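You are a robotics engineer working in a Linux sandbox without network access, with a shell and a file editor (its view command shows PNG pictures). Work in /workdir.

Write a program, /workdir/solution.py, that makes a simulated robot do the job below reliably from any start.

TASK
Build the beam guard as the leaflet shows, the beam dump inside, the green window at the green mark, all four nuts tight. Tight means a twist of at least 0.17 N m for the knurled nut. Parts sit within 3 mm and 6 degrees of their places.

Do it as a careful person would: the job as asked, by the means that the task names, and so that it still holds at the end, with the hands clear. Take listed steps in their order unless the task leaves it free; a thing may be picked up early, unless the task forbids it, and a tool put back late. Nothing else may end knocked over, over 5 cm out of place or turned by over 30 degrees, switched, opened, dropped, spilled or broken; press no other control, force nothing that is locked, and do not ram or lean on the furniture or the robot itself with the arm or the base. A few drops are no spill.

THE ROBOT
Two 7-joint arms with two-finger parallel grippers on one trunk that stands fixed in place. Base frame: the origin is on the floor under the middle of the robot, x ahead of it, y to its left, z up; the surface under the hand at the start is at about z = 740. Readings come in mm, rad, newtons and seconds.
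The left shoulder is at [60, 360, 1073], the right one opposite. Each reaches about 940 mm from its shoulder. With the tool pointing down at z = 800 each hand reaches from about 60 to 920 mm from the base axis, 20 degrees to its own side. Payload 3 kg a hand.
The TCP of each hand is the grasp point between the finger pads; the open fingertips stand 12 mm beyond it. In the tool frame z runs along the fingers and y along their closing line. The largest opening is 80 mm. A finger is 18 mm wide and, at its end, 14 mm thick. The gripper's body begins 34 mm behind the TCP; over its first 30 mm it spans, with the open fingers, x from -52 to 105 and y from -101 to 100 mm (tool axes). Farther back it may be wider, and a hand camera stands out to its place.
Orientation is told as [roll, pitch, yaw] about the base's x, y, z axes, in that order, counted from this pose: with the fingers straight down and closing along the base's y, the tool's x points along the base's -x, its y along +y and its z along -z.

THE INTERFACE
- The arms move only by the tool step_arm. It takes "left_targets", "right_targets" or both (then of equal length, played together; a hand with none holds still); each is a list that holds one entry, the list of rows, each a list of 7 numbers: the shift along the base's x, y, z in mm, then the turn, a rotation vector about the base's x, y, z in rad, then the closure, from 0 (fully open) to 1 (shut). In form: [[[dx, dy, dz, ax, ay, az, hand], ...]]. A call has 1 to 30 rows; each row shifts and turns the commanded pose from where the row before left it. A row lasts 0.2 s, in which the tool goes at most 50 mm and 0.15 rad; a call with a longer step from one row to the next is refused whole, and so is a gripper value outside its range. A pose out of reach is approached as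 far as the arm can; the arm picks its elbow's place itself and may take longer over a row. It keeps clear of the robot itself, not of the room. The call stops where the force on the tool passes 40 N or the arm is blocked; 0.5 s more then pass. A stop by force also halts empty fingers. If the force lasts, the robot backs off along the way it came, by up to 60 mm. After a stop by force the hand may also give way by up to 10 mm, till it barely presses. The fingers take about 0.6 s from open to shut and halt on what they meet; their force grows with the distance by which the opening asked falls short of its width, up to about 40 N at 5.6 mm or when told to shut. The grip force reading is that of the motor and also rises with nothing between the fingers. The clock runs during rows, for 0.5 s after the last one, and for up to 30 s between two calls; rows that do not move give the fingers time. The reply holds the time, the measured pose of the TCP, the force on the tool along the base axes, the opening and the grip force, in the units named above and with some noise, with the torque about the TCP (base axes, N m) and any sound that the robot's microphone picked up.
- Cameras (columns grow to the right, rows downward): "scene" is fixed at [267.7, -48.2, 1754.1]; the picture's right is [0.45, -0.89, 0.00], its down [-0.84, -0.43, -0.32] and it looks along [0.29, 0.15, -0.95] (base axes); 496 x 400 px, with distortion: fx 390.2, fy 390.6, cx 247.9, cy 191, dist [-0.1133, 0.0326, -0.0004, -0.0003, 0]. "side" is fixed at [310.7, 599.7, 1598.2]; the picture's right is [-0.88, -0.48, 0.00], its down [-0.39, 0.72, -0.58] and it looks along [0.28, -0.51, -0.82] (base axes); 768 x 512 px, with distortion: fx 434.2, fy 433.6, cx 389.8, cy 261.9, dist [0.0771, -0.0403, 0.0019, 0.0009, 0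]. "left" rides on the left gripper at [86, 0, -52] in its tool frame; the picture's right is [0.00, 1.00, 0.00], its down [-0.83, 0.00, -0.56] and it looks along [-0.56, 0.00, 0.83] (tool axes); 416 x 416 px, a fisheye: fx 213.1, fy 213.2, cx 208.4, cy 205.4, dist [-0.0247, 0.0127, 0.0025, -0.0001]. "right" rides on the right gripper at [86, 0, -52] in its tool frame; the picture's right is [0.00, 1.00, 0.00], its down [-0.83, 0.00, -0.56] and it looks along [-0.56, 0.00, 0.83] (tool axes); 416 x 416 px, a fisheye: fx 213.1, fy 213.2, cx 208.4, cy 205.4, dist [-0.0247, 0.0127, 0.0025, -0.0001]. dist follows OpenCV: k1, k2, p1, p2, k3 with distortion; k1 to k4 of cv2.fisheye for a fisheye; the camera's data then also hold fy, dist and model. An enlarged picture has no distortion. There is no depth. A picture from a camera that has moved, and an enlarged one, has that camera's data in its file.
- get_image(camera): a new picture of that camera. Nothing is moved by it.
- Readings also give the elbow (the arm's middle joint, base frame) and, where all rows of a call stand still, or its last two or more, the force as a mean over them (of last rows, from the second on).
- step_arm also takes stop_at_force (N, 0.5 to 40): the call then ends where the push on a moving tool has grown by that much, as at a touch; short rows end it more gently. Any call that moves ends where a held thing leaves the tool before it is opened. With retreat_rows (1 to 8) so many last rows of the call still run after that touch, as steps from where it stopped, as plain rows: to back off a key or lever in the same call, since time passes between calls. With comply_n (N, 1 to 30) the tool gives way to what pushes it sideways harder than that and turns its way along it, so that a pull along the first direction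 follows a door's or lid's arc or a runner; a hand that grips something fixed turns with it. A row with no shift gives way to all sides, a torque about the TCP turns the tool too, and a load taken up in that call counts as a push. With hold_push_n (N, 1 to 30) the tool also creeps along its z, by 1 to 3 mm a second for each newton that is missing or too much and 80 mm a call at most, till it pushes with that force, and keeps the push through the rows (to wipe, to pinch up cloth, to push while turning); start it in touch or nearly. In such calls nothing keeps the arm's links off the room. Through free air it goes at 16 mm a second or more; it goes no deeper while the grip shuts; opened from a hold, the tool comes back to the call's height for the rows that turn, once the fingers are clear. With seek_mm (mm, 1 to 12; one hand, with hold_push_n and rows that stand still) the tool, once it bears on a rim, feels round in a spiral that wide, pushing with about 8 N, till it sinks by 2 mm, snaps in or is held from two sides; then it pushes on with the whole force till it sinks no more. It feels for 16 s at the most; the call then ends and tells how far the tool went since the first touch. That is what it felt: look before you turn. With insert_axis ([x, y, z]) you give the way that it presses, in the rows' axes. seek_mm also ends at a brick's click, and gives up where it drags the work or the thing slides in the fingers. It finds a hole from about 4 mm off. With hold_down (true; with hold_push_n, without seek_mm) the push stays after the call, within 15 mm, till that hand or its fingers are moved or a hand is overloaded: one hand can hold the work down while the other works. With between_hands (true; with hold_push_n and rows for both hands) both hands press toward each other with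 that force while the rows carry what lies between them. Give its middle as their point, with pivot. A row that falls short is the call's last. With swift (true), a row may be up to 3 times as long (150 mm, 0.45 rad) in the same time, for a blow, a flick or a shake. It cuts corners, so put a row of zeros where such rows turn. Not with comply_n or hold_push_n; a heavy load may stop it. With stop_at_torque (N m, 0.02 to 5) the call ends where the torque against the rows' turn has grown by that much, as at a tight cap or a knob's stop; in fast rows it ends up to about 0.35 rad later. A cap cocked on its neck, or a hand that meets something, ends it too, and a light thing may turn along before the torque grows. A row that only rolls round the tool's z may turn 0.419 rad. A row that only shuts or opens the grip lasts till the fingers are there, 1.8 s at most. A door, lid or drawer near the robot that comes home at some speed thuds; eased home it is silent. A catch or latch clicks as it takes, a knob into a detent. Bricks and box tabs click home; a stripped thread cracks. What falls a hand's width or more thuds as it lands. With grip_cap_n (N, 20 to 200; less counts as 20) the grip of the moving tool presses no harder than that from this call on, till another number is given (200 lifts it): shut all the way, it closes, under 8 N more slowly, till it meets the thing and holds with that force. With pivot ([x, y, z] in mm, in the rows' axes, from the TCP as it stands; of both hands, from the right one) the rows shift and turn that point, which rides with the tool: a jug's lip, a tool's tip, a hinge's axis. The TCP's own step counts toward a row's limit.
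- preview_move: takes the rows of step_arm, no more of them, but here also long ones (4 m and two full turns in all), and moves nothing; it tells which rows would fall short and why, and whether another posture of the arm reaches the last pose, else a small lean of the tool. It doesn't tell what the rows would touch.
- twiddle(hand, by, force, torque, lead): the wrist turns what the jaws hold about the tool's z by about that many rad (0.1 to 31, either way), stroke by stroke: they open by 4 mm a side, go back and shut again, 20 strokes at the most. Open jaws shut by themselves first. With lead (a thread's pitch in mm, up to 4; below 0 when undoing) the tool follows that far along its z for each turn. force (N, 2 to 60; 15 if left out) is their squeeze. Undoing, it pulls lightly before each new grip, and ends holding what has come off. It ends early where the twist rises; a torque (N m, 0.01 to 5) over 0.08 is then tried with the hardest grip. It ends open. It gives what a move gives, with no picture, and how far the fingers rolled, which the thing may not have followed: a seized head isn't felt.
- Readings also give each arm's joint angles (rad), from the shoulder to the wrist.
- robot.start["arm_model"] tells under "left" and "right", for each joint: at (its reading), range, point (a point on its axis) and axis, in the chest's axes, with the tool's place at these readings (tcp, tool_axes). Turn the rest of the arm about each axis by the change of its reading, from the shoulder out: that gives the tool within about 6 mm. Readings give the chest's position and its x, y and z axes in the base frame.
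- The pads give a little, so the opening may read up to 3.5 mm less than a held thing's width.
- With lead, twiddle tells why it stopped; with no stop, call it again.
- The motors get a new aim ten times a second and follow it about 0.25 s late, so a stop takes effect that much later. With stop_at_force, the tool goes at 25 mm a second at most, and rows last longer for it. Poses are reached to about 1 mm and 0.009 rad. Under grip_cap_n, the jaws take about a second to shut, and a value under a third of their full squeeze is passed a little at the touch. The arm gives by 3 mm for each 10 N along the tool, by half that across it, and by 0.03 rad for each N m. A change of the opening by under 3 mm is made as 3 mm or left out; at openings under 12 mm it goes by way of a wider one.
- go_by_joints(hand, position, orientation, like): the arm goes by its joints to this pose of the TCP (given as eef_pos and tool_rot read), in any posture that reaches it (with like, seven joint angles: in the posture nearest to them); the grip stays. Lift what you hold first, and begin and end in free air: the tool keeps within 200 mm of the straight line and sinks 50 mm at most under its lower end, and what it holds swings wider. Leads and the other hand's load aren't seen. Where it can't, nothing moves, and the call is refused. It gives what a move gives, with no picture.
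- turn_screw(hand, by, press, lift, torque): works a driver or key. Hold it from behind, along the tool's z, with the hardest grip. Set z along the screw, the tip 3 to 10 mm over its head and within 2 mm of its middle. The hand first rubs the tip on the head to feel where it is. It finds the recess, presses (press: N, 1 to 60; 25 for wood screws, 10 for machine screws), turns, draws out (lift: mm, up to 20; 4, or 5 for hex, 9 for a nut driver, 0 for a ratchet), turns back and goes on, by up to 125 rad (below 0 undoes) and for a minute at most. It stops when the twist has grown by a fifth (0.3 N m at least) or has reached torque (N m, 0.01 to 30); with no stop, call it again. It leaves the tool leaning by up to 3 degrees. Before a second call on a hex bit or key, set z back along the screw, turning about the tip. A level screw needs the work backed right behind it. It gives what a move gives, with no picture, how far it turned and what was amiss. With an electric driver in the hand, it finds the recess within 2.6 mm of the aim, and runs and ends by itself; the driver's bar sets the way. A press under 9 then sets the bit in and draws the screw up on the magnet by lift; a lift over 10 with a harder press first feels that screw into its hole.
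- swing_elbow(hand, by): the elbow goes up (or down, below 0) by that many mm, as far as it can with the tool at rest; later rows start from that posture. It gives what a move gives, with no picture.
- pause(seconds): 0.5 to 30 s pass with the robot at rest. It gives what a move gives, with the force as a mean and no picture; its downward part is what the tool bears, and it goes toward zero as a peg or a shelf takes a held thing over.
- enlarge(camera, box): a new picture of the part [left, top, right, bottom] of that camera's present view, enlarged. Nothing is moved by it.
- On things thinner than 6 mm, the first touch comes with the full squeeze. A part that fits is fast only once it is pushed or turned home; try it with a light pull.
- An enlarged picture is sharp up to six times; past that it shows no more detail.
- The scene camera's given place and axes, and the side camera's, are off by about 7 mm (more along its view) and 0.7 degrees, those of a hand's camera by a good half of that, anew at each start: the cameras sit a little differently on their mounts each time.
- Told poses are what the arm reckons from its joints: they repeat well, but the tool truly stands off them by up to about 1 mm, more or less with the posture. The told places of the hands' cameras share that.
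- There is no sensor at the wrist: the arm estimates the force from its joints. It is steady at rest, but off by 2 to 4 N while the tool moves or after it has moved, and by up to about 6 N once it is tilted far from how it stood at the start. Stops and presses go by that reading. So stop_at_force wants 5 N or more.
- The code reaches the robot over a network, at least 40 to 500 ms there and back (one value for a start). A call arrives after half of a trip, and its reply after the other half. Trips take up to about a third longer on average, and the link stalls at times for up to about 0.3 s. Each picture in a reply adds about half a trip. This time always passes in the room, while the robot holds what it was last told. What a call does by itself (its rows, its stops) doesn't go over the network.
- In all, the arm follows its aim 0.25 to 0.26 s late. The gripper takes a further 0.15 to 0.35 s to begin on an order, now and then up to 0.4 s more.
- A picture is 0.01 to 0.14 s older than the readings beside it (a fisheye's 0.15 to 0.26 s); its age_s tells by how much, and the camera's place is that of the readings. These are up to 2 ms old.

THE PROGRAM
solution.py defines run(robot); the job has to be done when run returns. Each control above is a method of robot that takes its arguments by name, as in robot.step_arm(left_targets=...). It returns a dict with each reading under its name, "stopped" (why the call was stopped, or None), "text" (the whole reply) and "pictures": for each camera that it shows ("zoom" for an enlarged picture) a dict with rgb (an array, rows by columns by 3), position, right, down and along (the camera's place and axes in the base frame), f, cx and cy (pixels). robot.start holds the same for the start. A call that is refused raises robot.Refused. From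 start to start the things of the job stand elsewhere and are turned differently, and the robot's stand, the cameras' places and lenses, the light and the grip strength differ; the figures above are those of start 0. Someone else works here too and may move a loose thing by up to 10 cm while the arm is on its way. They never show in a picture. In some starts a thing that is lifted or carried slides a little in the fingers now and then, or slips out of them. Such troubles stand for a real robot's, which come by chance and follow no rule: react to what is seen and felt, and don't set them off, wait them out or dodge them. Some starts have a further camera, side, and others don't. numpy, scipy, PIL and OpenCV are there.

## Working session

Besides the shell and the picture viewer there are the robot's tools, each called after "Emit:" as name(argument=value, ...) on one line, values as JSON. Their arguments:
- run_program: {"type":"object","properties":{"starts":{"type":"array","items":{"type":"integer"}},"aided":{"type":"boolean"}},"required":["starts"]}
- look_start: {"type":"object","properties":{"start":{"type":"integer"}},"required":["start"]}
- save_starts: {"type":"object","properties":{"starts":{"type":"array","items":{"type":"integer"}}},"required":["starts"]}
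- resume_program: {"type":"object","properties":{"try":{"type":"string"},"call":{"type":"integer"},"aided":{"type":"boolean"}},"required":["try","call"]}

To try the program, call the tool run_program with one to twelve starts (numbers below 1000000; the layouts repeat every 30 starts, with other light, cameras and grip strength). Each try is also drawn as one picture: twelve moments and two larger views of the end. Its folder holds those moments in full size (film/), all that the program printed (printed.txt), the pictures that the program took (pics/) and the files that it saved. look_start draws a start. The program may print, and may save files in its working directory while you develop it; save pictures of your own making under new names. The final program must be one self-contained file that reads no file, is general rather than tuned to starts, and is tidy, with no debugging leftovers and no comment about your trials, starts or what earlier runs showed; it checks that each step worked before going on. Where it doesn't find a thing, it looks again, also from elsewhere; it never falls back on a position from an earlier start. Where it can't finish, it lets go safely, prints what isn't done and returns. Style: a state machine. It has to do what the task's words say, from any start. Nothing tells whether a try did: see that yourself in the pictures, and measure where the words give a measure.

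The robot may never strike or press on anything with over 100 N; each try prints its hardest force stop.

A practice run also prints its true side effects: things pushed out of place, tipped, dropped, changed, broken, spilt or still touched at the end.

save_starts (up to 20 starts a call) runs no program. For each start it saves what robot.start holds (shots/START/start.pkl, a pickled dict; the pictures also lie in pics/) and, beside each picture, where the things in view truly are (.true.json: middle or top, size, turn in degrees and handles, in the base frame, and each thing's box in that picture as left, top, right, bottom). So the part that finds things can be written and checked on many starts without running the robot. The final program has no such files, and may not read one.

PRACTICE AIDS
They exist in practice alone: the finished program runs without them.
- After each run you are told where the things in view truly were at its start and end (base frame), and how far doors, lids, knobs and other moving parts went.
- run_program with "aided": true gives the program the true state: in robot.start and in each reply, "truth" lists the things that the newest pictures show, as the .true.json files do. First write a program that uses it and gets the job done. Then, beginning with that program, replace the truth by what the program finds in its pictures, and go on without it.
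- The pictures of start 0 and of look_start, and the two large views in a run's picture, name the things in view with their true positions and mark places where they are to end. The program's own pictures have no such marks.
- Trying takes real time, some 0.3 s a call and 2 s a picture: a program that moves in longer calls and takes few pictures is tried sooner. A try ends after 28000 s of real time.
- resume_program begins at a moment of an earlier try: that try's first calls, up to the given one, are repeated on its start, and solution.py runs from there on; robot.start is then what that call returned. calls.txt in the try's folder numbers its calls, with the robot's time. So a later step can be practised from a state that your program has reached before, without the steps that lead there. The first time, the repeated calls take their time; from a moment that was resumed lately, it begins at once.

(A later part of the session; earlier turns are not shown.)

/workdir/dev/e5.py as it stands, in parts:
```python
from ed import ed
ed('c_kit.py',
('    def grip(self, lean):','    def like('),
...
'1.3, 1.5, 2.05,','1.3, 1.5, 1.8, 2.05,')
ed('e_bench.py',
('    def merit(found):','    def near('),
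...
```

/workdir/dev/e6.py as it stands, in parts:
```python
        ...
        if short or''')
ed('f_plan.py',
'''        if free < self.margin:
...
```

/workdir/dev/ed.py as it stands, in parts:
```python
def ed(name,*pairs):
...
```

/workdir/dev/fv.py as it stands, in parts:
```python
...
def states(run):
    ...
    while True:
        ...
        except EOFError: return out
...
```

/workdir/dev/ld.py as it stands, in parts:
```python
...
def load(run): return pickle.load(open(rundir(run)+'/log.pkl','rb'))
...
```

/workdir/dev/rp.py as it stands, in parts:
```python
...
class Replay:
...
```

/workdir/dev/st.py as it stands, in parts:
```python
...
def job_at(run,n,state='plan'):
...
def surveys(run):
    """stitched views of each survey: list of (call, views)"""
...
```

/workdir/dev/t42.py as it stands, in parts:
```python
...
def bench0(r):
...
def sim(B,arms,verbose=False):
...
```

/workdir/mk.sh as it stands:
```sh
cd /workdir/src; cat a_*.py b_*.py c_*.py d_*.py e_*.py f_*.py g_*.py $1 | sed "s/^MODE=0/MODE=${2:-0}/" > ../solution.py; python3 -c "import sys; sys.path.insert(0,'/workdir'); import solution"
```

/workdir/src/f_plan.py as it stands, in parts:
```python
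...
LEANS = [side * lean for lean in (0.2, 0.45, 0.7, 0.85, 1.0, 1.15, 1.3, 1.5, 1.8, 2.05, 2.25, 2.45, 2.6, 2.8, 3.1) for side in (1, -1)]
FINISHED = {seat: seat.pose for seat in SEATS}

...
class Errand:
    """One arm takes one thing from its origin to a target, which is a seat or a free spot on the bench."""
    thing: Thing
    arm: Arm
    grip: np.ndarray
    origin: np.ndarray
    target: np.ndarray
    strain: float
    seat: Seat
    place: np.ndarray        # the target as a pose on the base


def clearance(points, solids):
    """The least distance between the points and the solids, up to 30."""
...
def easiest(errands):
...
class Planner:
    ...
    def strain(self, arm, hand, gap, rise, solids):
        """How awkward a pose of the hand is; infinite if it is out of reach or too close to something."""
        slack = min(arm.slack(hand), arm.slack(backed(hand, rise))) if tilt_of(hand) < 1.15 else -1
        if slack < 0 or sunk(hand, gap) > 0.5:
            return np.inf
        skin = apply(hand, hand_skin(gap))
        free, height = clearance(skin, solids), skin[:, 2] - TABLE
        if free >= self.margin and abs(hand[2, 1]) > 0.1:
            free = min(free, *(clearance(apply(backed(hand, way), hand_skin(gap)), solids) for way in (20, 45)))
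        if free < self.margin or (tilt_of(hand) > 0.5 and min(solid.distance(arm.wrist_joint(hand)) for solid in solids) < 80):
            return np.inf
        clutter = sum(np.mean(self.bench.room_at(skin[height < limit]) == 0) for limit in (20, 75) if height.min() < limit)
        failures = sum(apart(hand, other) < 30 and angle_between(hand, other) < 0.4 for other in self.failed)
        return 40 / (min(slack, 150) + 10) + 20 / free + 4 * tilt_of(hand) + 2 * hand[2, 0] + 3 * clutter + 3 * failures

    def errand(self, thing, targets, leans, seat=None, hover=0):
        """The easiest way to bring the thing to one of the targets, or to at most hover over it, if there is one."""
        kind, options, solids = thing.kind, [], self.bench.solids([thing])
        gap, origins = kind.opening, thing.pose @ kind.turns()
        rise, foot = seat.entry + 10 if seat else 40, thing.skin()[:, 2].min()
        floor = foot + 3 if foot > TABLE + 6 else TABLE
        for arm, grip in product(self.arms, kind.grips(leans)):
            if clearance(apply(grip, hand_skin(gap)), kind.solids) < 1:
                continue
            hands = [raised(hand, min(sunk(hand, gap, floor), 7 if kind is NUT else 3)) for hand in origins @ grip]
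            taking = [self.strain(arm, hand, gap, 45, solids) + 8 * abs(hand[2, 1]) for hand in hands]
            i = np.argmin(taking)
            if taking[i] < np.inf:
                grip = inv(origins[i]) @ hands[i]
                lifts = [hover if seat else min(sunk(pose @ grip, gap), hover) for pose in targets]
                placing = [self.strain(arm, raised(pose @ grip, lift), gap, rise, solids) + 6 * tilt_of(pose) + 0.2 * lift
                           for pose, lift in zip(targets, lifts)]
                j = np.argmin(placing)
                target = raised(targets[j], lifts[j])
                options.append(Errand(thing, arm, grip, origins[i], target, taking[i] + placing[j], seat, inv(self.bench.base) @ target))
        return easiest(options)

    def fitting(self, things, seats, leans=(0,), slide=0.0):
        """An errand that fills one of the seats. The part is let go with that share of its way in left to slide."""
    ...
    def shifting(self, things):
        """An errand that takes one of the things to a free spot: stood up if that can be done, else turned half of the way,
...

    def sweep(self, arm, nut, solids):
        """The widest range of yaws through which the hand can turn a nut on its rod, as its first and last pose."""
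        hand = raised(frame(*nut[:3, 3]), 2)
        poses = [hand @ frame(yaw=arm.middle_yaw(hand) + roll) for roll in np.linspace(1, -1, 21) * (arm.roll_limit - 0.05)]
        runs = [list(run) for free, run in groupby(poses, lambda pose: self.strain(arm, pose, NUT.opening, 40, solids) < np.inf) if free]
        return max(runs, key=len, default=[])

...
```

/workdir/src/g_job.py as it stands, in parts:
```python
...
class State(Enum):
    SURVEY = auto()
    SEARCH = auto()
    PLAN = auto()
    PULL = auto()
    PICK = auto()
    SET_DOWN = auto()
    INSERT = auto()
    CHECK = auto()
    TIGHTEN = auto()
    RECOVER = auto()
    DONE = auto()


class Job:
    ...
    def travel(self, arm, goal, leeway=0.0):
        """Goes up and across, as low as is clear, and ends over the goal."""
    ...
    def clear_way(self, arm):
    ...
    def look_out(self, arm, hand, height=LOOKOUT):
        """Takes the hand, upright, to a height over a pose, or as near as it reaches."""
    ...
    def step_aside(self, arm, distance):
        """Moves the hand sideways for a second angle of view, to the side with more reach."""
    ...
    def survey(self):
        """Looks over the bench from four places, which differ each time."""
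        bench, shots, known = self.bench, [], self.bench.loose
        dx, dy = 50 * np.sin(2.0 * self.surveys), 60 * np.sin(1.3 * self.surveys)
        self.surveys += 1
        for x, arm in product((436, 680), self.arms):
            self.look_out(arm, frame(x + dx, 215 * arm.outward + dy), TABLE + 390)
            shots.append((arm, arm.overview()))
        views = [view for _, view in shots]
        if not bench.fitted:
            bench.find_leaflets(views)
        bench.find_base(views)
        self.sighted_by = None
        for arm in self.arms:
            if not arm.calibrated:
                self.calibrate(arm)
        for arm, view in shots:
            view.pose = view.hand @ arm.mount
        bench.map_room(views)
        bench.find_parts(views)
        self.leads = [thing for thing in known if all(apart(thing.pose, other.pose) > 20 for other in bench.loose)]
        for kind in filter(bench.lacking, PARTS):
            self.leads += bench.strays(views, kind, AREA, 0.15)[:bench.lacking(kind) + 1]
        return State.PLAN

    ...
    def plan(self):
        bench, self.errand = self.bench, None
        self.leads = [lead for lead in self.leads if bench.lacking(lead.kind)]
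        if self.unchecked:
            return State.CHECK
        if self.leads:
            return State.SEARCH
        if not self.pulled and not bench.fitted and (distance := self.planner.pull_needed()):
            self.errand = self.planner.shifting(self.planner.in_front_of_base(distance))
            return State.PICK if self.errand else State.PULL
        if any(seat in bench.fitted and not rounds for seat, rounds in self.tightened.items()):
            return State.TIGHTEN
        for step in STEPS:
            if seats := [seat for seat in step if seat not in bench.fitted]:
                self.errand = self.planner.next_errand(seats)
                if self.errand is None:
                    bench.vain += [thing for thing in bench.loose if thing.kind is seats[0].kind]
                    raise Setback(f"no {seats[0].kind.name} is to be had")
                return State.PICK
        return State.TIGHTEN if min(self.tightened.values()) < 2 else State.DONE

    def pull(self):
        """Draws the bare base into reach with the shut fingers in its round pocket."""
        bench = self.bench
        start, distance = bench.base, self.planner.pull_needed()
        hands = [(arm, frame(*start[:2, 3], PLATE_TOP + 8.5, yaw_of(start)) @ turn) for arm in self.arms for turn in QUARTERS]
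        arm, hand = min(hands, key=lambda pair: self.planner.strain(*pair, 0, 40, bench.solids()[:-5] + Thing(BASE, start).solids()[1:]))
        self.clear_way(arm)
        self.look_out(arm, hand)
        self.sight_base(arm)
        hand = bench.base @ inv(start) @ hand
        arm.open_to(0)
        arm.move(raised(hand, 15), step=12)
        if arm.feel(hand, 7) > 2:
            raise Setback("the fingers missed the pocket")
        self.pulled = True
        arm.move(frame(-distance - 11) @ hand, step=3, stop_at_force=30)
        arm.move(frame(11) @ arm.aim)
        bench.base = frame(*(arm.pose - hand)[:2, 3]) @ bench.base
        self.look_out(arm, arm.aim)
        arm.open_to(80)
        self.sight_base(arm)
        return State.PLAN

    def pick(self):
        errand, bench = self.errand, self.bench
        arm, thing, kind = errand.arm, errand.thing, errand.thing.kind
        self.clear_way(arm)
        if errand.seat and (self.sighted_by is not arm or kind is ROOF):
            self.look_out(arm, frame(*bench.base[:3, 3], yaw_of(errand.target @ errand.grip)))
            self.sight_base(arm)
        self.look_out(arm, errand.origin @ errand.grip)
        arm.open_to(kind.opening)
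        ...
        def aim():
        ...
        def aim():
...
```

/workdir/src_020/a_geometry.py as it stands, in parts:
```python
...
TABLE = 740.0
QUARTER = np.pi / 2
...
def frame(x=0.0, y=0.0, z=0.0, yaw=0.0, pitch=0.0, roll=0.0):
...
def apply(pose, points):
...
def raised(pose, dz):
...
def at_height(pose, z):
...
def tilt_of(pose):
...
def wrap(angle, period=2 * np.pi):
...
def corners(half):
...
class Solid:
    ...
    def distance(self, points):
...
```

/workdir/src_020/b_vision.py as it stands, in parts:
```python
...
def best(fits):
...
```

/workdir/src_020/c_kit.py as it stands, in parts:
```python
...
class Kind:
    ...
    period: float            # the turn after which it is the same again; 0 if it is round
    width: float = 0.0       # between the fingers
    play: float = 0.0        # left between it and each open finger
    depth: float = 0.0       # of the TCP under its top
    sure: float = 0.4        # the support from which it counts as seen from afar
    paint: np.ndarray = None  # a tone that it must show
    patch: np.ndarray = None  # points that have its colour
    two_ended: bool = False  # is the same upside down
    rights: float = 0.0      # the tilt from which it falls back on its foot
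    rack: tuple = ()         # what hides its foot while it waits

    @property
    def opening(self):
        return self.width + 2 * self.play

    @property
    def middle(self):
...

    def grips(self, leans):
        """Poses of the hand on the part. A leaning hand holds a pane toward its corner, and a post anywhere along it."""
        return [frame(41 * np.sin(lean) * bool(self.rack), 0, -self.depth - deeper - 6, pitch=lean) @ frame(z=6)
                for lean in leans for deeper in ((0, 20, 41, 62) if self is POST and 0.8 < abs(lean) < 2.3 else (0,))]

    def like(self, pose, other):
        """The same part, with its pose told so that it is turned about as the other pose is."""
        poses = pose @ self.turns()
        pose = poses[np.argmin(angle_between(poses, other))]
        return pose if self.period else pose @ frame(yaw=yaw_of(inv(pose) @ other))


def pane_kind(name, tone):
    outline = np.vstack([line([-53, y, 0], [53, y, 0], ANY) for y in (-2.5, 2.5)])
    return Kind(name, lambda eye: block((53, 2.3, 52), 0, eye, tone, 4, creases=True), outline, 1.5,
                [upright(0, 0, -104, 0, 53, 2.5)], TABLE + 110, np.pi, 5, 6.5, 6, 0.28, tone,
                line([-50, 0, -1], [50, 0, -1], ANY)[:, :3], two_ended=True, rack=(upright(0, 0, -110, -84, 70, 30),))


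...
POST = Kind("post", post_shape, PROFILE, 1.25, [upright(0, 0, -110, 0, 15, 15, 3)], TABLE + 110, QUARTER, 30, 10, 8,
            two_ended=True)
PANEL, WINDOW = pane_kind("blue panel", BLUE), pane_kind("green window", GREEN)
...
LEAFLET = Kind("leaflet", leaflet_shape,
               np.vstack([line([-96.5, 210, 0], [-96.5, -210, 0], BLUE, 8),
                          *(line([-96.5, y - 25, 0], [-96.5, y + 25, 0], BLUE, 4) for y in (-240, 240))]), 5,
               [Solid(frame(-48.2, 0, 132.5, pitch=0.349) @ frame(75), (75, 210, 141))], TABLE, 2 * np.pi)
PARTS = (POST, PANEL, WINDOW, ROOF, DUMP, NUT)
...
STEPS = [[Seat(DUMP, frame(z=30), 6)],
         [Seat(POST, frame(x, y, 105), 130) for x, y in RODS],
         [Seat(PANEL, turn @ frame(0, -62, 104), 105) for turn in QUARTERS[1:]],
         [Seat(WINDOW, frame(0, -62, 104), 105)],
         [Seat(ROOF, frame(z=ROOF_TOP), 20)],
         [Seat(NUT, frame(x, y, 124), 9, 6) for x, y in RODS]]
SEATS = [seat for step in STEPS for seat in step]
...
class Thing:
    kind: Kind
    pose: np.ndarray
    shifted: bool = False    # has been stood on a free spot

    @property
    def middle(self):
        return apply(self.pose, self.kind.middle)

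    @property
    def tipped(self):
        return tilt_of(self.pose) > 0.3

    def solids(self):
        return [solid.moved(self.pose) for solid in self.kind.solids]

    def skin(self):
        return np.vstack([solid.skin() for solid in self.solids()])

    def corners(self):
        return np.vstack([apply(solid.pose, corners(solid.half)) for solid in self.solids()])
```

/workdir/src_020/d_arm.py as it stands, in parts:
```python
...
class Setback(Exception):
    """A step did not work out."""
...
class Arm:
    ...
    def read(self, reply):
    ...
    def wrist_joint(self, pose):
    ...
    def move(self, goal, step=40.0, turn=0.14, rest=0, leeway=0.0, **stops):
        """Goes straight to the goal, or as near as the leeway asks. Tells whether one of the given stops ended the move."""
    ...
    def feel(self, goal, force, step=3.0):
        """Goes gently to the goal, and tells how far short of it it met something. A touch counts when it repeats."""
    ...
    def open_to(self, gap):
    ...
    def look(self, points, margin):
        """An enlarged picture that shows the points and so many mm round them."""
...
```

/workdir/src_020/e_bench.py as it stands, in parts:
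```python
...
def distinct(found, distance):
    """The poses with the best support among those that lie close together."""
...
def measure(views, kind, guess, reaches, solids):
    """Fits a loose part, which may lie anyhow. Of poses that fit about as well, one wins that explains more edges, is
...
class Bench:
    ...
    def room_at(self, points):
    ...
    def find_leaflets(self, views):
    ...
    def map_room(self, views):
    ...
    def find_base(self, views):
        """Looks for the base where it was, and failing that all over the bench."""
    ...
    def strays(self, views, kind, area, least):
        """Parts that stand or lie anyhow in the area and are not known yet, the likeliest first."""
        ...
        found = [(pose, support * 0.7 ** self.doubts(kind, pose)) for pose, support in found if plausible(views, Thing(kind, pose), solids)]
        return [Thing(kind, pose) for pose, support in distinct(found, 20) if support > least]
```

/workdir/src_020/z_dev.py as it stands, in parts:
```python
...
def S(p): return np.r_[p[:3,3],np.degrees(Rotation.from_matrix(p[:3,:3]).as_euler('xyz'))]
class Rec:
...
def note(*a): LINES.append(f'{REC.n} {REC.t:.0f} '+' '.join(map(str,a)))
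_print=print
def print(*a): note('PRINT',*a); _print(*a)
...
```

```bash
cd /workdir; cat src/y_ex.py; ls dev; cat dev/rp.py; python3 - <<'E'
import json,glob
for n in (15,25):
    seen=set()
    for f in glob.glob(f'/workdir/shots/{n}/pics/*.true.json'):
        d=json.load(open(f)); d=d if isinstance(d,list) else d.get('things',d)
        for t in d:
            if 'leaflet' in t['name']:
                k=json.dumps({a:b for a,b in t.items() if a not in('box',)})
                if k not in seen: seen.add(k); print(n,k[:300])
E
```

```text
_plan=Job.plan
def _ex_plan(self):
    if not hasattr(self,'todo'):
        try: return _plan(self)
        except Setback as e:
            print('EXERCISE',e); self.todo=[t.pose for t in self.bench.loose]
    while self.todo:
        p=self.todo[0]; t=min(self.bench.loose,key=lambda t:apart(t.pose,p))
        e=self.planner.errand(t,[t.pose@q for q in t.kind.turns()],self.bench.solids([t])) if apart(t.pose,p)<15 and tilt_of(t.pose)<.2 else None
        if e: self.errand=e; return State.PICK
        self.todo.pop(0)
    return State.DONE
Job.plan=_ex_plan
_sd=Job.set_down
def _ex_sd(self):
    if not hasattr(self,'todo'): return _sd(self)
    self.todo.pop(0); e=self.errand; a=e.arm
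    self.travel(a,a.within_reach(frame(*self.bench.base[:2,3],900,yaw_of(a.aim)))); self.sight_load(a)
    self.put_loose(a,e.origin); return State.PLAN
Job.set_down=_ex_sd
arm0.py
base0.py
calls.py
core0.py
dr.py
e1.py
e2.py
e3.py
e4.py
e5.py
e6.py
ed.py
fit0.py
fv.py
ld.py
nt.sh
p1.py
p2.py
rp.py
st.py
sv.py
t1.py
t10.py
t11.py
t12.py
t13.py
t14.py
t15.py
t16.py
t17.py
t18.py
t19.py
t2.py
t20.py
t21.py
t22.py
t23.py
t24.py
t25.py
t26.py
t27.py
t28.py
t29.py
t3.py
t30.py
t31.py
t32.py
t33.py
t34.py
t35.py
t36.py
t37.py
t38.py
t39.py
t4.py
t40.py
t41.py
t42.py
t5.py
t6.py
t7.py
t8.py
t9.py
tr.py
vis.py
# replays a run's replies through the present sources
from fv import *
exec(open('/workdir/src/g_job.py').read())
class End(BaseException): pass
class Replay:
    class Refused(Exception): pass
    def __init__(s,run,first=0):
        n=int(run.split('start')[1]); s.start=pickle.load(open(f'/workdir/shots/{n%30}/start.pkl','rb')); s.log=LOG(run); s.n=first
    def __getattr__(s,name):
        def call(**k):
            if s.n>=len(s.log) or s.log[s.n][1]!=name: raise End()
            e=s.log[s.n][3]; s.n+=1
            return {**e,'pictures':{c:{**p,'rgb':cv2.imdecode(p['rgb'],1)} for c,p in e['pictures'].items()}}
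        return call
if __name__=='__main__':
  for run in sys.argv[1:]:
    j=Job(Replay(run)); t=time.time()
    try:
        j.survey(); T=truth(int(run.split('start')[1])%30); t1=time.time()
        out=[]
        for th in j.bench.loose:
            c=apply(th.pose,[0,0,-(th.kind.top-TABLE)/2 if th.kind not in(PANEL,WINDOW) else -52])
            d=min(np.abs(np.array(x.get('centre',x.get('top')))-c).max() for x in T if x['name']==NAMES[th.kind])
            if d>2.5 or tilt_of(th.pose)>.1: out.append(f'{th.kind.name}{S(th.pose)[[0,1,2,4]].round()} {d:.1f}')
        s=j.plan(); print(run,len(j.bench.loose),out,s.name,j.errand and j.errand.thing.kind.name,f'{t1-t:.0f}s {time.time()-t1:.0f}s',flush=True)
    except End: print(run,'end',j.robot.n)
```

```bash
cd /workdir; cat > src/x_ex.py <<'E'

def restore(robot,run,n,state='plan'):
    global REC,JOB,RNG
    s0=pickle.load(open(f'/workdir/shots/{int(run.split("start")[1])%30}/start.pkl','rb'))
    log=pickle.load(open(f'/workdir/runs/{run}/log.pkl','rb')); f=open(f'/workdir/runs/{run}/states.pkl','rb'); ST=[]
    try:
        while True: ST.append(pickle.load(f))
    except EOFError: pass
    REC=Rec(robot); REC.start=s0; RNG=np.random.default_rng(0); JOB=j=Job(REC); b=j.bench
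    s=[s for s in ST if s['n']==n and s['state']==state][-1]; B=s['bench']; K={k.name:k for k in PARTS}
    b.base=B['base']; b.fitted={SEATS[i]:p for i,p in B['fitted']}; b.loose=[Thing(K[k],p) for k,p in B['loose']]; b.leaflets=[Thing(LEAFLET,p) for p in B['leaflets']]
    b.room=[t['bench']['room'] for t in ST if t['n']<=n and t['bench']['room'] is not None][-1].astype(float); j.leads=[Thing(K[k],p) for k,p in s['leads']]
    e=robot.pause(seconds=.5); j.surveys=1; j.pulled=True
    for a,m in zip(j.arms,s['mounts']): a.mount=m; a.calibrated=True; a.read(e); a.aim=a.pose; a.closure=float(np.clip(1-a.gap/80,0,1)) if a.gap<78 else 0.
    return j
def run(robot):
    try: experiment(robot)
    except Exception: note(traceback.format_exc()); _print(traceback.format_exc()[-600:])
    finally:
        pickle.dump(REC.log,open('log.pkl','wb')); pickle.dump(FITS,open('fits.pkl','wb')); open('notes.txt','w').write('\n'.join(LINES)+'\n')
E
cat > src/w_ex.py <<'E'
def experiment(robot):
    j=restore(robot,'022_start85',85); b=j.bench
    th=[t for t in b.loose if t.tipped][0]; arm=j.arms[1]; j.clear_way(arm)
    hand=frame(*th.middle[:2],TABLE+30+12,0)
    j.look_out(arm,hand); arm.open_to(0)
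    for push,d in ((8,(-15,0)),(8,(0,-25)),(15,(0,50))):
        j.travel(arm,hand); arm.move(raised(hand,10),step=12); print('short',arm.feel(raised(hand,-4),6))
        r=REC.step_arm(right_targets=[[[0]*6+[1]]*3+[[d[0]/8,d[1]/8,0,0,0,0,1]]*8+[[0]*6+[1]]*2],hold_push_n=push); arm.read(r); arm.aim=arm.pose
        print(r['right_eef_pos'],r['right_ft_force'],r['stopped'])
        j.look_out(arm,arm.aim); v=[arm.look(th.corners(),60)]; j.step_aside(arm,70); v.append(arm.look(th.corners(),60))
        f=[measure(v,POST,frame(*np.multiply(d,k))@th.pose,(8,5,3,2),[]) for k in (0,1)]; th.pose,s=best(f); print(push,d,th.middle,S(th.pose)[3:],s)
        hand=frame(*th.middle[:2],TABLE+42,0)
E
sh mk.sh "z_dev.py x_ex.py w_ex.py" 0; sed -n 84,87p runs/022_start85/calls.txt | cut -c1-120
```

```text
84 153.2 s enlarge
85 153.5 s enlarge
86 184.2 s step_arm
87 186.4 s go_by_joints
```

Emit:
resume_program(try="022_start85", call=85)

```text
start 85: the program ran to its end; ended at 213 s after 36 calls; force stops 0; side effects: none; picture: runs/023_start85/film.png
truly, at the start (base frame, mm): guard base middle [560.0, -35.0, 809.0], turned -100.0 degrees; beam dump middle [718.0, 54.0, 758.0], turned 33.0 degrees; guard panel middle [691.0, -240.0, 798.0], turned -88.0 degrees; guard panel middle [565.0, -244.0, 798.0], turned -88.0 degrees; guard panel middle [649.0, -241.0, 798.0], turned -88.0 degrees; laser window middle [607.0, -242.0, 798.0], turned -88.0 degrees; slotted post middle [695.0, -57.0, 795.0], turned 169.0 degrees; slotted post middle [498.0, -319.0, 795.0], turned 14.0 degrees; slotted post middle [421.0, -314.0, 795.0], turned -140.0 degrees; slotted post middle [466.0, 181.0, 795.0], turned -151.0 degrees; guard roof middle [604.0, 218.0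, 755.0], turned 78.0 degrees; knurled nut middle [391.0, 142.0, 747.0], turned -133.0 degrees; knurled nut middle [365.0, 85.0, 747.0], turned 161.0 degrees; knurled nut middle [333.0, -6.0, 747.0], turned 152.0 degrees; knurled nut middle [444.0, -220.0, 747.0], turned 59.0 degrees; scrap tray middle [617.0, 400.0, 752.0], turned -90.0 degrees
truly, at the end (base frame, mm): guard base middle [561.0, -33.0, 809.0], turned -99.0 degrees; beam dump middle [711.0, 66.0, 758.0], turned 44.0 degrees; guard panel middle [691.0, -240.0, 798.0], turned -88.0 degrees; guard panel middle [565.0, -244.0, 798.0], turned -88.0 degrees; guard panel middle [649.0, -241.0, 798.0], turned -88.0 degrees; laser window middle [607.0, -242.0, 798.0], turned -88.0 degrees; slotted post middle [732.0, 1.0, 755.0], turned 165.0 degrees; slotted post middle [498.0, -319.0, 795.0], turned 14.0 degrees; slotted post middle [421.0, -314.0, 795.0], turned -140.0 degrees; slotted post middle [466.0, 181.0, 795.0], turned -151.0 degrees; guard roof middle [604.0, 218.0, 755.0], turned 78.0 degrees; knurled nut middle [391.0, 142.0, 747.0], turned -133.0 degrees; knurled nut middle [365.0, 85.0, 747.0], turned 161.0 degrees; knurled nut middle [333.0, -6.0, 747.0], turned 152.0 degrees; knurled nut middle [444.0, -220.0, 747.0], turned 59.0 degrees; guard leaflet middle [873.0, 32.0, 873.0], turned -92.0 degrees
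short 4.405750287334391
[727.9, -21.8, 782.4] [2.6, 0.1, 7.6] None
8 (-15, 0) [728.58 -22.61 754.15] [-88.92  -1.43 -12.14] 0.8466806280775927
short 4.400711968033746
[729.3, -46.3, 782.3] [0.1, 0.7, 7.5] None
8 (0, -25) [728.64 -46.44 754.4 ] [-89.24  -2.57 -12.47] 0.7464825705101248
short 4.2054335424032505
[732.1, 0.8, 782.3] [-1.2, -8.1, 16.8] None
15 (0, 50) [731.42   0.71 754.74] [-89.44  -1.53 -12.37] 0.7353593098863106
```

```bash
cd /workdir/runs; for r in 015_* 016_* 018_* 020_* 021_* 022_*; do [ -f $r/notes.txt ] && grep -q "odds {}\|^0 0 == SURVEY" $r/notes.txt && awk -v r=$r '/slipped out|left the tool/ && /PRINT/{p=1; printf "%s %s | ", r, substr($0,index($0,"PRINT")+6,42)} p&&/strays|seat /{gsub(/  */," "); print substr($0,1,75); p=0} END{if(p)print ""}' $r/notes.txt; done | cut -c1-150
```

```text
016_start1 SET_DOWN: the right arm was held up (stopp | 119 185 seat dump 0.93 [ 0.1 0.18 30.34 -0. 0. -0. ]
016_start6 INSERT: the left arm was held up (stopped  | 142 254 seat post 0.86 [-62.7 61.85 105.66 -0. -0. -0.05]
018_start12 PICK: the post has slipped out | 378 701 strays post [ 498. -294. 795.][ 0. 0. -5.]
018_start7 INSERT: the nut has slipped out | 509 770 seat nut 0.07 [-61.27 -61.39 124.27 0. 0. -75. ]
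020_start47 INSERT: the roof has slipped out | 419 710 strays roof [459. 79. 741.][ 0. 0. -0.]
020_start48 SET_DOWN: the nut has slipped out | 92 167 strays nut [560. 169. 749.][-0. -0. 0.] [610. 373. 758.][180. 66. 1.
020_start48 INSERT: the green window has slipped out | 425 716 strays green window [ 565. -288. 797.][ 4. -0. 89.] [ 510. -108. 82
021_start62 SET_DOWN: the nut has slipped out | 841 1320 strays nut [428. 201. 745.][180. 0. -3.] [644. 50. 781.][-0. 82. 4
021_start65 INSERT: the post has slipped out | 154 254 seat post 0.94 [ 62.07 -62.68 105.47 0. 0. 89.62]
021_start68 INSERT: the post has slipped out | 232 477 strays post [535. -99. 755.][-90. -0. -12.]
021_start68 INSERT: the roof has slipped out | 501 1016 strays roof [484. 336. 742.][ 0. -0. 14.]
021_start69 SET_DOWN: the nut has slipped out | 86 162 strays nut [353. 98. 745.][ 180. 0. -118.] [552. -57. 816.][ -0. 80.
022_start85 SET_DOWN: the post has slipped out | 85 153 strays post [742. -23. 754.][-90. 0. -12.]
```

```bash
cd /workdir/dev; cat > t43.py <<'E'
from st import *
for r,tr in (('022_start85',(873,32)),('022_start71',(810,34)),('020_start41',(810,34)),('022_start82',(789,102)),('022_start88',(761,87)),('020_start45',0),('022_start75',0),('021_start76',0),('022_start76',0)):
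    n,V=surveys(r)[0]; b=Bench(); b.find_leaflets(V)
    old=[s for s in states(r) if s['state']=='plan'][0]['bench']['leaflets']
    k=lambda P:S(min(P,key=lambda p:abs(p[1,3])))[[0,1,5]].round(1)
    print(r,tr,'uncal',k(old),'cal',k([l.pose for l in b.leaflets]),len(old),len(b.leaflets),flush=True)
E
python3 t43.py
```

```text
022_start85 (873, 32) uncal [878.3  33.9  -1.1] cal [874.4  30.7  -2.4] 2 3
022_start71 (810, 34) uncal [810.7  30.9  -1.8] cal [814.1  32.8  -1.8] 3 3
020_start41 (810, 34) uncal [815.6  33.7  -1. ] cal [813.   33.   -1.9] 3 3
022_start82 (789, 102) uncal [792.7  99.8   0.2] cal [793.5 101.3   0.5] 4 4
022_start88 (761, 87) uncal [773.6  80.9  -0.4] cal [766.   85.7   0.3] 3 3
020_start45 0 uncal [902.7  71.   -4.6] cal [895.6  72.   -4.9] 2 2
022_start75 0 uncal [894.8  69.2  -4.8] cal [895.9  72.2  -4.9] 2 2
021_start76 0 uncal [ 843.  -163.9   -0. ] cal [ 846.  -161.8    0.1] 2 2
022_start76 0 uncal [ 842.6 -163.9   -0.1] cal [ 846.1 -162.7   -0. ] 2 2
```

```bash
cd /workdir/dev; cat > e1.py <<'E'
from ed import ed
ed('c_kit.py',
("    def grips(self, leans):","    def like("),
'''    def grips(self, leans, tipped):
        """Poses of the hand on the part. A leaning hand holds it toward its corner, and a lying post anywhere along it."""
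        lying = tipped and self is POST
        return [frame(0 if lying else self.corner * np.sin(lean), 0, -self.depth - deeper - 6, pitch=lean) @ frame(z=6)
                for lean in leans for deeper in ((0, 20, 41, 62) if lying and 0.8 < abs(lean) < 2.3 else (0,))]

''',
"    rights: float = 0.0 ","    corner: float = 0.0      # how far from its middle the fingers may hold it\n    rights: float = 0.0 ",
"two_ended=True, rack=","two_ended=True, corner=41, rack=",
"            two_ended=True)","            two_ended=True, corner=8)",
"    shifted: bool = False    # has been stood on a free spot\n","    shifted: bool = False    # has been stood on a free spot\n    examined: bool = False   # has been looked at from all sides\n")
ed('e_bench.py',
"return [Thing(kind, pose) for pose, support in distinct(found, 20) if support > least]",
"return [Thing(kind, pose, examined=True) for pose, support in distinct(found, 20) if support > least]")
ed('f_plan.py',
"kind.grips(leans)","kind.grips(leans, thing.tipped)",
"        if free < self.margin or (tilt_of(hand) > 0.5 and min(solid.distance(arm.wrist_joint(hand)) for solid in solids) < 80):\n",
"        if tilt_of(hand) > 0.5:\n            free = min(free, *((solid.distance(arm.wrist_joint(hand)) - 66) / 4 for solid in solids))\n        if free < self.margin:\n",
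"    seat: Seat\n    place: np.ndarray        #","    seat: Seat = None\n    place: np.ndarray = None  #",
"    def sweep(self, arm, nut, solids):",
'''    def dragging(self, thing):
        """An errand that slides a lying thing straight into a more open place, under the shut fingertips."""
        def crowding(shift):
            return norm([max(140 - solid.distance(thing.middle + shift + (0, 0, 60)), 0) for solid in solids])

        skin, solids, ways = thing.skin() + (0, 0, 3), self.bench.solids([thing]), []
        for heading in np.arange(16) * np.pi / 8:
            steps, clutter = [np.zeros(3)], 0
            while len(steps) < 12 and clearance(skin + (shift := apply(frame(yaw=heading), (20 * len(steps), 0, 0))), solids) > 1:
                steps, entered = [*steps, shift], thing.solids()[0].distance(skin + shift) > 15
                clutter += np.mean(entered & (self.bench.room_at(skin + shift) == 0))
                ways.append((crowding(shift) + 60 * clutter + len(steps), steps))
        top = skin[norm((skin - thing.middle)[:, :2], axis=1) < 12, 2].max() - 3
        hands = [frame(*thing.middle[:2], top + 9 * abs(lean), yaw, lean) @ frame(z=12)
                 for yaw in np.arange(12) * np.pi / 6 for lean in (0, 0.3, -0.3)]
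        holds = [(arm, hand) for arm, hand in product(self.arms, hands) if self.strain(arm, hand, 0, 45, solids) < np.inf]
        for _, steps in sorted((way for way in ways if way[0] < crowding(0) - 8), key=lambda way: way[0]):
            errand = easiest(Errand(thing, arm, inv(thing.pose) @ hand, thing.pose, frame(*steps[-1]) @ thing.pose,
                                    max(self.strain(arm, frame(*step) @ hand, 0, 45, solids) for step in steps)) for arm, hand in holds)
            if errand:
                return errand
        return None

    def sweep(self, arm, nut, solids):''')
ed('g_job.py',
"    PULL = auto()\n","    PULL = auto()\n    DRAG = auto()\n",
'''        if not bench.fitted:
            bench.find_leaflets(views)
        bench.find_base(views)
''','''        if not bench.leaflets:
            bench.find_leaflets(views)
        bench.find_base(views)
''',
'''        bench.map_room(views)
''','''        if not bench.fitted:
            bench.find_leaflets(views)
        bench.map_room(views)
''',
('''                if self.errand is None:
                    bench.vain''',"        return State.TIGHTEN if min"),
'''                return State.PICK if self.errand else self.way_out(seats[0].kind)
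''',
"    def pull(self):",
'''    def way_out(self, kind):
        """When no part of this kind can be taken: looks at them more closely, and then drags a lying one into the open."""
        things = [thing for thing in self.bench.loose if thing.kind is kind]
        self.leads = [thing for thing in things if not thing.examined]
        self.bench.loose = [thing for thing in self.bench.loose if thing not in self.leads]
        if self.leads:
            return State.SEARCH
        self.errand = easiest(self.planner.dragging(thing) for thing in things if thing.tipped)
        if self.errand is None:
            raise Setback(f"no {kind.name} is to be had")
        return State.DRAG

    def pull(self):''',
"    def pick(self):",
'''    def drag(self):
        """Slides a lying part along the bench under the shut fingertips."""
        errand = self.errand
        arm, thing, hand = errand.arm, errand.thing, errand.origin @ errand.grip
        self.clear_way(arm)
        self.look_out(arm, hand)
        arm.open_to(0)
        self.travel(arm, hand)
        if arm.feel(raised(hand, 15), 14, step=12) > 3 or not 1 < arm.feel(raised(hand, -8), 6) < 16:
            raise Setback(f"the fingertips did not come down on the {thing.kind.name}")
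        arm.move(raised(arm.aim, -2))
        arm.move(errand.target @ inv(errand.origin) @ arm.aim, step=5, stop_at_force=20)
        thing.pose = frame(*(arm.pose - hand)[:2, 3]) @ thing.pose
        thing.examined = False
        self.look_out(arm, arm.aim)
        arm.open_to(80)
        return State.PLAN

    def pick(self):''')
E
python3 e1.py; cd ..; sh mk.sh z_dev.py 0; cd dev; cat > t44.py <<'E'
from st import *
from t42 import bench0,sim
r='022_start85'
for n in (85,227):
  s=[s for s in states(r) if s['state']=='plan' and s['n']==n][-1]; j=job_at(r,n); b=j.bench; b.room=s['bench']['room'].astype(float); P=j.planner
  th=[t for t in b.loose if t.tipped][0]
  for i in range(4):
    t0=time.time(); e=P.fitting([th],[x for x in STEPS[1] if x not in b.fitted]) or P.shifting([th])
    if e: print('ok',S(e.origin@e.grip).round(),S(e.target).round(),e.strain); break
    e=P.dragging(th)
    if not e: print('stuck'); break
    print(n,e.arm.side,S(e.origin@e.grip).round(),S(e.target@e.grip).round(),round(e.strain,1),round(time.time()-t0)); th.pose=e.target
for r in ('020_start45','022_start75'):
  b,s=bench0(r); b.find_leaflets(surveys(r)[0][1]); print(sim(b,Job(Replay(r,1)).arms))
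E
python3 t44.py
```

```text
85 right [742. -23. 781.  -0.   0.  -0.] [719. -78. 781.  -0.   0.  -0.] 2.7 1
stuck
stuck
['shift nut 3 0.0', 'shift post 2 0.0', 'shift post 17 0.9']
['shift nut 3 0.0', 'shift post 2 0.0', 'shift post 17 0.9', 'indow lean 0.09 st 5 lift 0']
```

```bash
cd /workdir; cat > src/w_ex.py <<'E'
def experiment(robot):
    j=restore(robot,'022_start85',227); b=j.bench
    th=[t for t in b.loose if t.tipped][0]; arm=j.arms[1]; j.clear_way(arm)
    for gap,deep,d,turn in ((60,3,(-25,-45),-.55),(60,1.5,(0,20),.4),(76,4,(0,-20),-.4)):
        ax=th.pose[:3,2]; yaw=wrap(np.arctan2(ax[1],ax[0])-QUARTER,np.pi)
        hand=frame(*th.middle[:2],TABLE+42,yaw)
        j.look_out(arm,hand); arm.open_to(gap)
        j.travel(arm,hand); arm.move(raised(hand,10),step=12); print('short',arm.feel(raised(hand,-8),6),arm.pose[2,3])
        arm.move(raised(arm.aim,-deep)); print(REC.log[-1][3]['right_ft_force'])
        arm.move(frame(*d)@arm.aim@frame(yaw=turn),step=5,turn=.05,stop_at_force=20); print(REC.log[-1][3]['right_ft_force'],S(arm.pose))
        j.look_out(arm,arm.aim); v=[arm.look(th.corners(),60)]; j.step_aside(arm,70); v.append(arm.look(th.corners(),60))
        m=th.middle; f=[measure(v,POST,frame(*(m+np.r_[d,0]),turn*k)@frame(*-m)@th.pose,(8,5,3,2),b.solids([th])) for k in (0,.3,.6,1)]; th.pose,s=best(f); print(gap,d,np.degrees(turn),th.middle-m,S(th.pose)[3:],s)
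E
sh mk.sh "z_dev.py x_ex.py w_ex.py" 0
```

```text
(no output)
```

Emit:
resume_program(try="022_start85", call=227)

```text
start 85: the program ran to its end; ended at 460 s after 43 calls; force stops 0; side effects: none; picture: runs/024_start85/film.png
truly, at the start (base frame, mm): guard base middle [560.0, -35.0, 809.0], turned -100.0 degrees; beam dump middle [718.0, 54.0, 758.0], turned 33.0 degrees; guard panel middle [691.0, -240.0, 798.0], turned -88.0 degrees; guard panel middle [565.0, -244.0, 798.0], turned -88.0 degrees; guard panel middle [649.0, -241.0, 798.0], turned -88.0 degrees; laser window middle [607.0, -242.0, 798.0], turned -88.0 degrees; slotted post middle [695.0, -57.0, 795.0], turned 169.0 degrees; slotted post middle [498.0, -319.0, 795.0], turned 14.0 degrees; slotted post middle [421.0, -314.0, 795.0], turned -140.0 degrees; slotted post middle [466.0, 181.0, 795.0], turned -151.0 degrees; guard roof middle [604.0, 218.0, 755.0], turned 78.0 degrees; knurled nut middle [391.0, 142.0, 747.0], turned -133.0 degrees; knurled nut middle [365.0, 85.0, 747.0], turned 161.0 degrees; knurled nut middle [333.0, -6.0, 747.0], turned 152.0 degrees; knurled nut middle [444.0, -220.0, 747.0], turned 59.0 degrees; scrap tray middle [617.0, 400.0, 752.0], turned -90.0 degrees
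truly, at the end (base frame, mm): guard base middle [560.0, -35.0, 809.0], turned -100.0 degrees; beam dump middle [698.0, -19.0, 758.0], turned -162.0 degrees; guard panel middle [691.0, -240.0, 798.0], turned -88.0 degrees; guard panel middle [565.0, -244.0, 798.0], turned -88.0 degrees; guard panel middle [649.0, -241.0, 798.0], turned -88.0 degrees; laser window middle [607.0, -242.0, 798.0], turned -88.0 degrees; slotted post middle [719.0, -79.0, 755.0], turned 125.0 degrees; slotted post middle [610.0, -106.0, 804.0], turned -10.0 degrees; slotted post middle [510.0, 37.0, 804.0], turned 170.0 degrees; slotted post middle [523.0, -78.0, 809.0], turned -9.0 degrees; guard roof middle [604.0, 218.0, 755.0], turned 78.0 degrees; knurled nut middle [391.0, 142.0, 747.0], turned -133.0 degrees; knurled nut middle [365.0, 85.0, 747.0], turned 161.0 degrees; knurled nut middle [333.0, -6.0, 747.0], turned 152.0 degrees; knurled nut middle [444.0, -220.0, 747.0], turned 59.0 degrees; panel rack middle [628.0, -242.0, 753.0], turned -88.0 degrees
short 8.298900254401058 782.3
[-0.3, -0.7, 6.9]
[2.0, -0.2, 7.5] [718.   -68.8  782.2    0.    -0.17 -43.72]
60 (-25, -45) -31.51267873219528 [-21.18 -47.13   0.45] [-89.3   -1.58 -40.63] 0.8129733292832194
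short 8.298826160355057 782.3
[1.2, -1.0, 3.7]
[-1.1, -0.5, 3.8] [720.6  -60.8  782.3    0.     0.   -29.62]
60 (0, 20) 22.918311805232932 [ 3.51 17.55 -2.47] [-86.13  -3.09 -21.  ] 0.1961271362088155
short 8.102800388520292 782.1
[-2.1, -2.2, 9.9]
[2.6, -1.1, 8.2] [725.4  -71.7  782.2    0.    -0.11 -46.01]
76 (0, -20) -22.918311805232932 [ -4.63 -27.34  -1.75] [-86.83  -1.83 -51.33] 0.6949761020271884
```

```bash
cd /workdir/dev; cat > e1.py <<'E'
from ed import ed
ed('f_plan.py',
("    def dragging(self, thing):","    def sweep("),
'''    def dragging(self, post):
        """An errand that slides and turns a lying post under the fingertips, to a place near by where it can be taken."""
        def spot(x, y, yaw):
            return frame(x, y) @ start @ frame(yaw=yaw)

        start = frame(*post.middle[:2], TABLE, np.arctan2(-post.pose[0, 2], post.pose[1, 2]))
        skin, solids, options = apply(inv(start), post.skin()) + (0, 0, 3), self.bench.solids([post]), []
        top = skin[np.abs(skin[:, 1]) < 46, 2].max() - 3
        pushes = [frame(0, 0, top + 9 * abs(lean), yaw, lean) @ frame(z=12) for yaw, lean in product((0, np.pi), (0, 0.3, -0.3))]
        pushes = [(arm, push) for arm, push in product(self.arms, pushes) if self.strain(arm, start @ push, SPAN, 45, solids) < np.inf]
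        takes = [frame(0, y, 21, yaw, lean) for y, yaw, lean in product((0, 35, -35), (QUARTER, -QUARTER), (0, 0.3, -0.3))]
        moves = np.array(list(product(range(-180, 181, 15), range(-180, 181, 15), np.linspace(-1.6, 1.6, 11))))
        for effort, move in sorted(zip(norm(moves * (1, 1, 60), axis=1), map(tuple, moves))):
            if len(options) > 15:
                break
            way = [spot(*share * np.array(move)) for share in np.linspace(1, 0, int(effort / 15) + 1, endpoint=False)]
            if not pushes or any(clearance(apply(pose, skin), solids) < 1 for pose in way):
                continue
            taking = min(self.strain(arm, way[0] @ take, POST.opening + 8, 45, solids) for arm, take in product(self.arms, takes))
            if taking < np.inf:
                swept = np.vstack([apply(pose, skin) for pose in way])
                clutter = np.sum((self.bench.room_at(swept) == 0) & (post.solids()[0].distance(swept) > 15)) / len(skin)
                errand = easiest(Errand(post, arm, inv(post.pose) @ start @ push, post.pose, way[0] @ inv(start) @ post.pose,
                                        taking + effort / 50 + 8 * clutter + max(self.strain(arm, pose @ push, SPAN, 45, solids) for pose in way))
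                                 for arm, push in pushes)
                options += [errand] if errand else []
        return easiest(options)

''',
"FINISHED = {","SPAN = 56                   # the opening with which both fingertips rest on a lying post\nFINISHED = {")
ed('g_job.py',
"for thing in things if thing.tipped)","for thing in things if thing.tipped and kind is POST)",
"drags a lying one into","drags a lying post into",
("    def drag(self):","    def pick(self):"),
'''    def drag(self):
        """Slides a lying post along the bench under the fingertips."""
        errand = self.errand
        arm, post, hand = errand.arm, errand.thing, errand.origin @ errand.grip
        self.clear_way(arm)
        self.look_out(arm, hand)
        arm.open_to(SPAN)
        self.travel(arm, hand)
        if arm.feel(raised(hand, 15), 14, step=12) > 3 or not 1 < arm.feel(raised(hand, -8), 6) < 16:
            raise Setback("the fingertips did not come down on the post")
        hand = arm.pose
        arm.move(raised(hand, -4))
        arm.move(errand.target @ inv(errand.origin) @ arm.aim, step=5, turn=0.05, stop_at_force=20)
        post.pose, post.examined = at_height(arm.pose, hand[2, 3]) @ inv(hand) @ post.pose, False
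        arm.move(raised(arm.aim, 30), step=10)
        return State.PLAN

''')
E
python3 e1.py; cd ..; sh mk.sh z_dev.py 0; cd dev; sed -i '/^for r in/,$d' t44.py; python3 t44.py
```

```text
85 right [742. -23. 781.   0.   0. -12.] [697. -98. 781.   0.   0. -49.] 8.5 17
ok [697. -98. 760.   0.   4.  41.] [425. 240. 758.  -0.  90.   0.] 13.329803818835693
227 right [742. -23. 781.   0.   0. -12.] [697.  37. 781.   0.   0.  61.] 21.4 30
ok [716.  27. 760.  -0.   4. -29.] [505. 270. 758.  -0.  90.   0.] 15.461576487485825<sys>:0: UserWarning: Gimbal lock detected. Setting third angle to zero since it is not possible to uniquely determine all angles.
```

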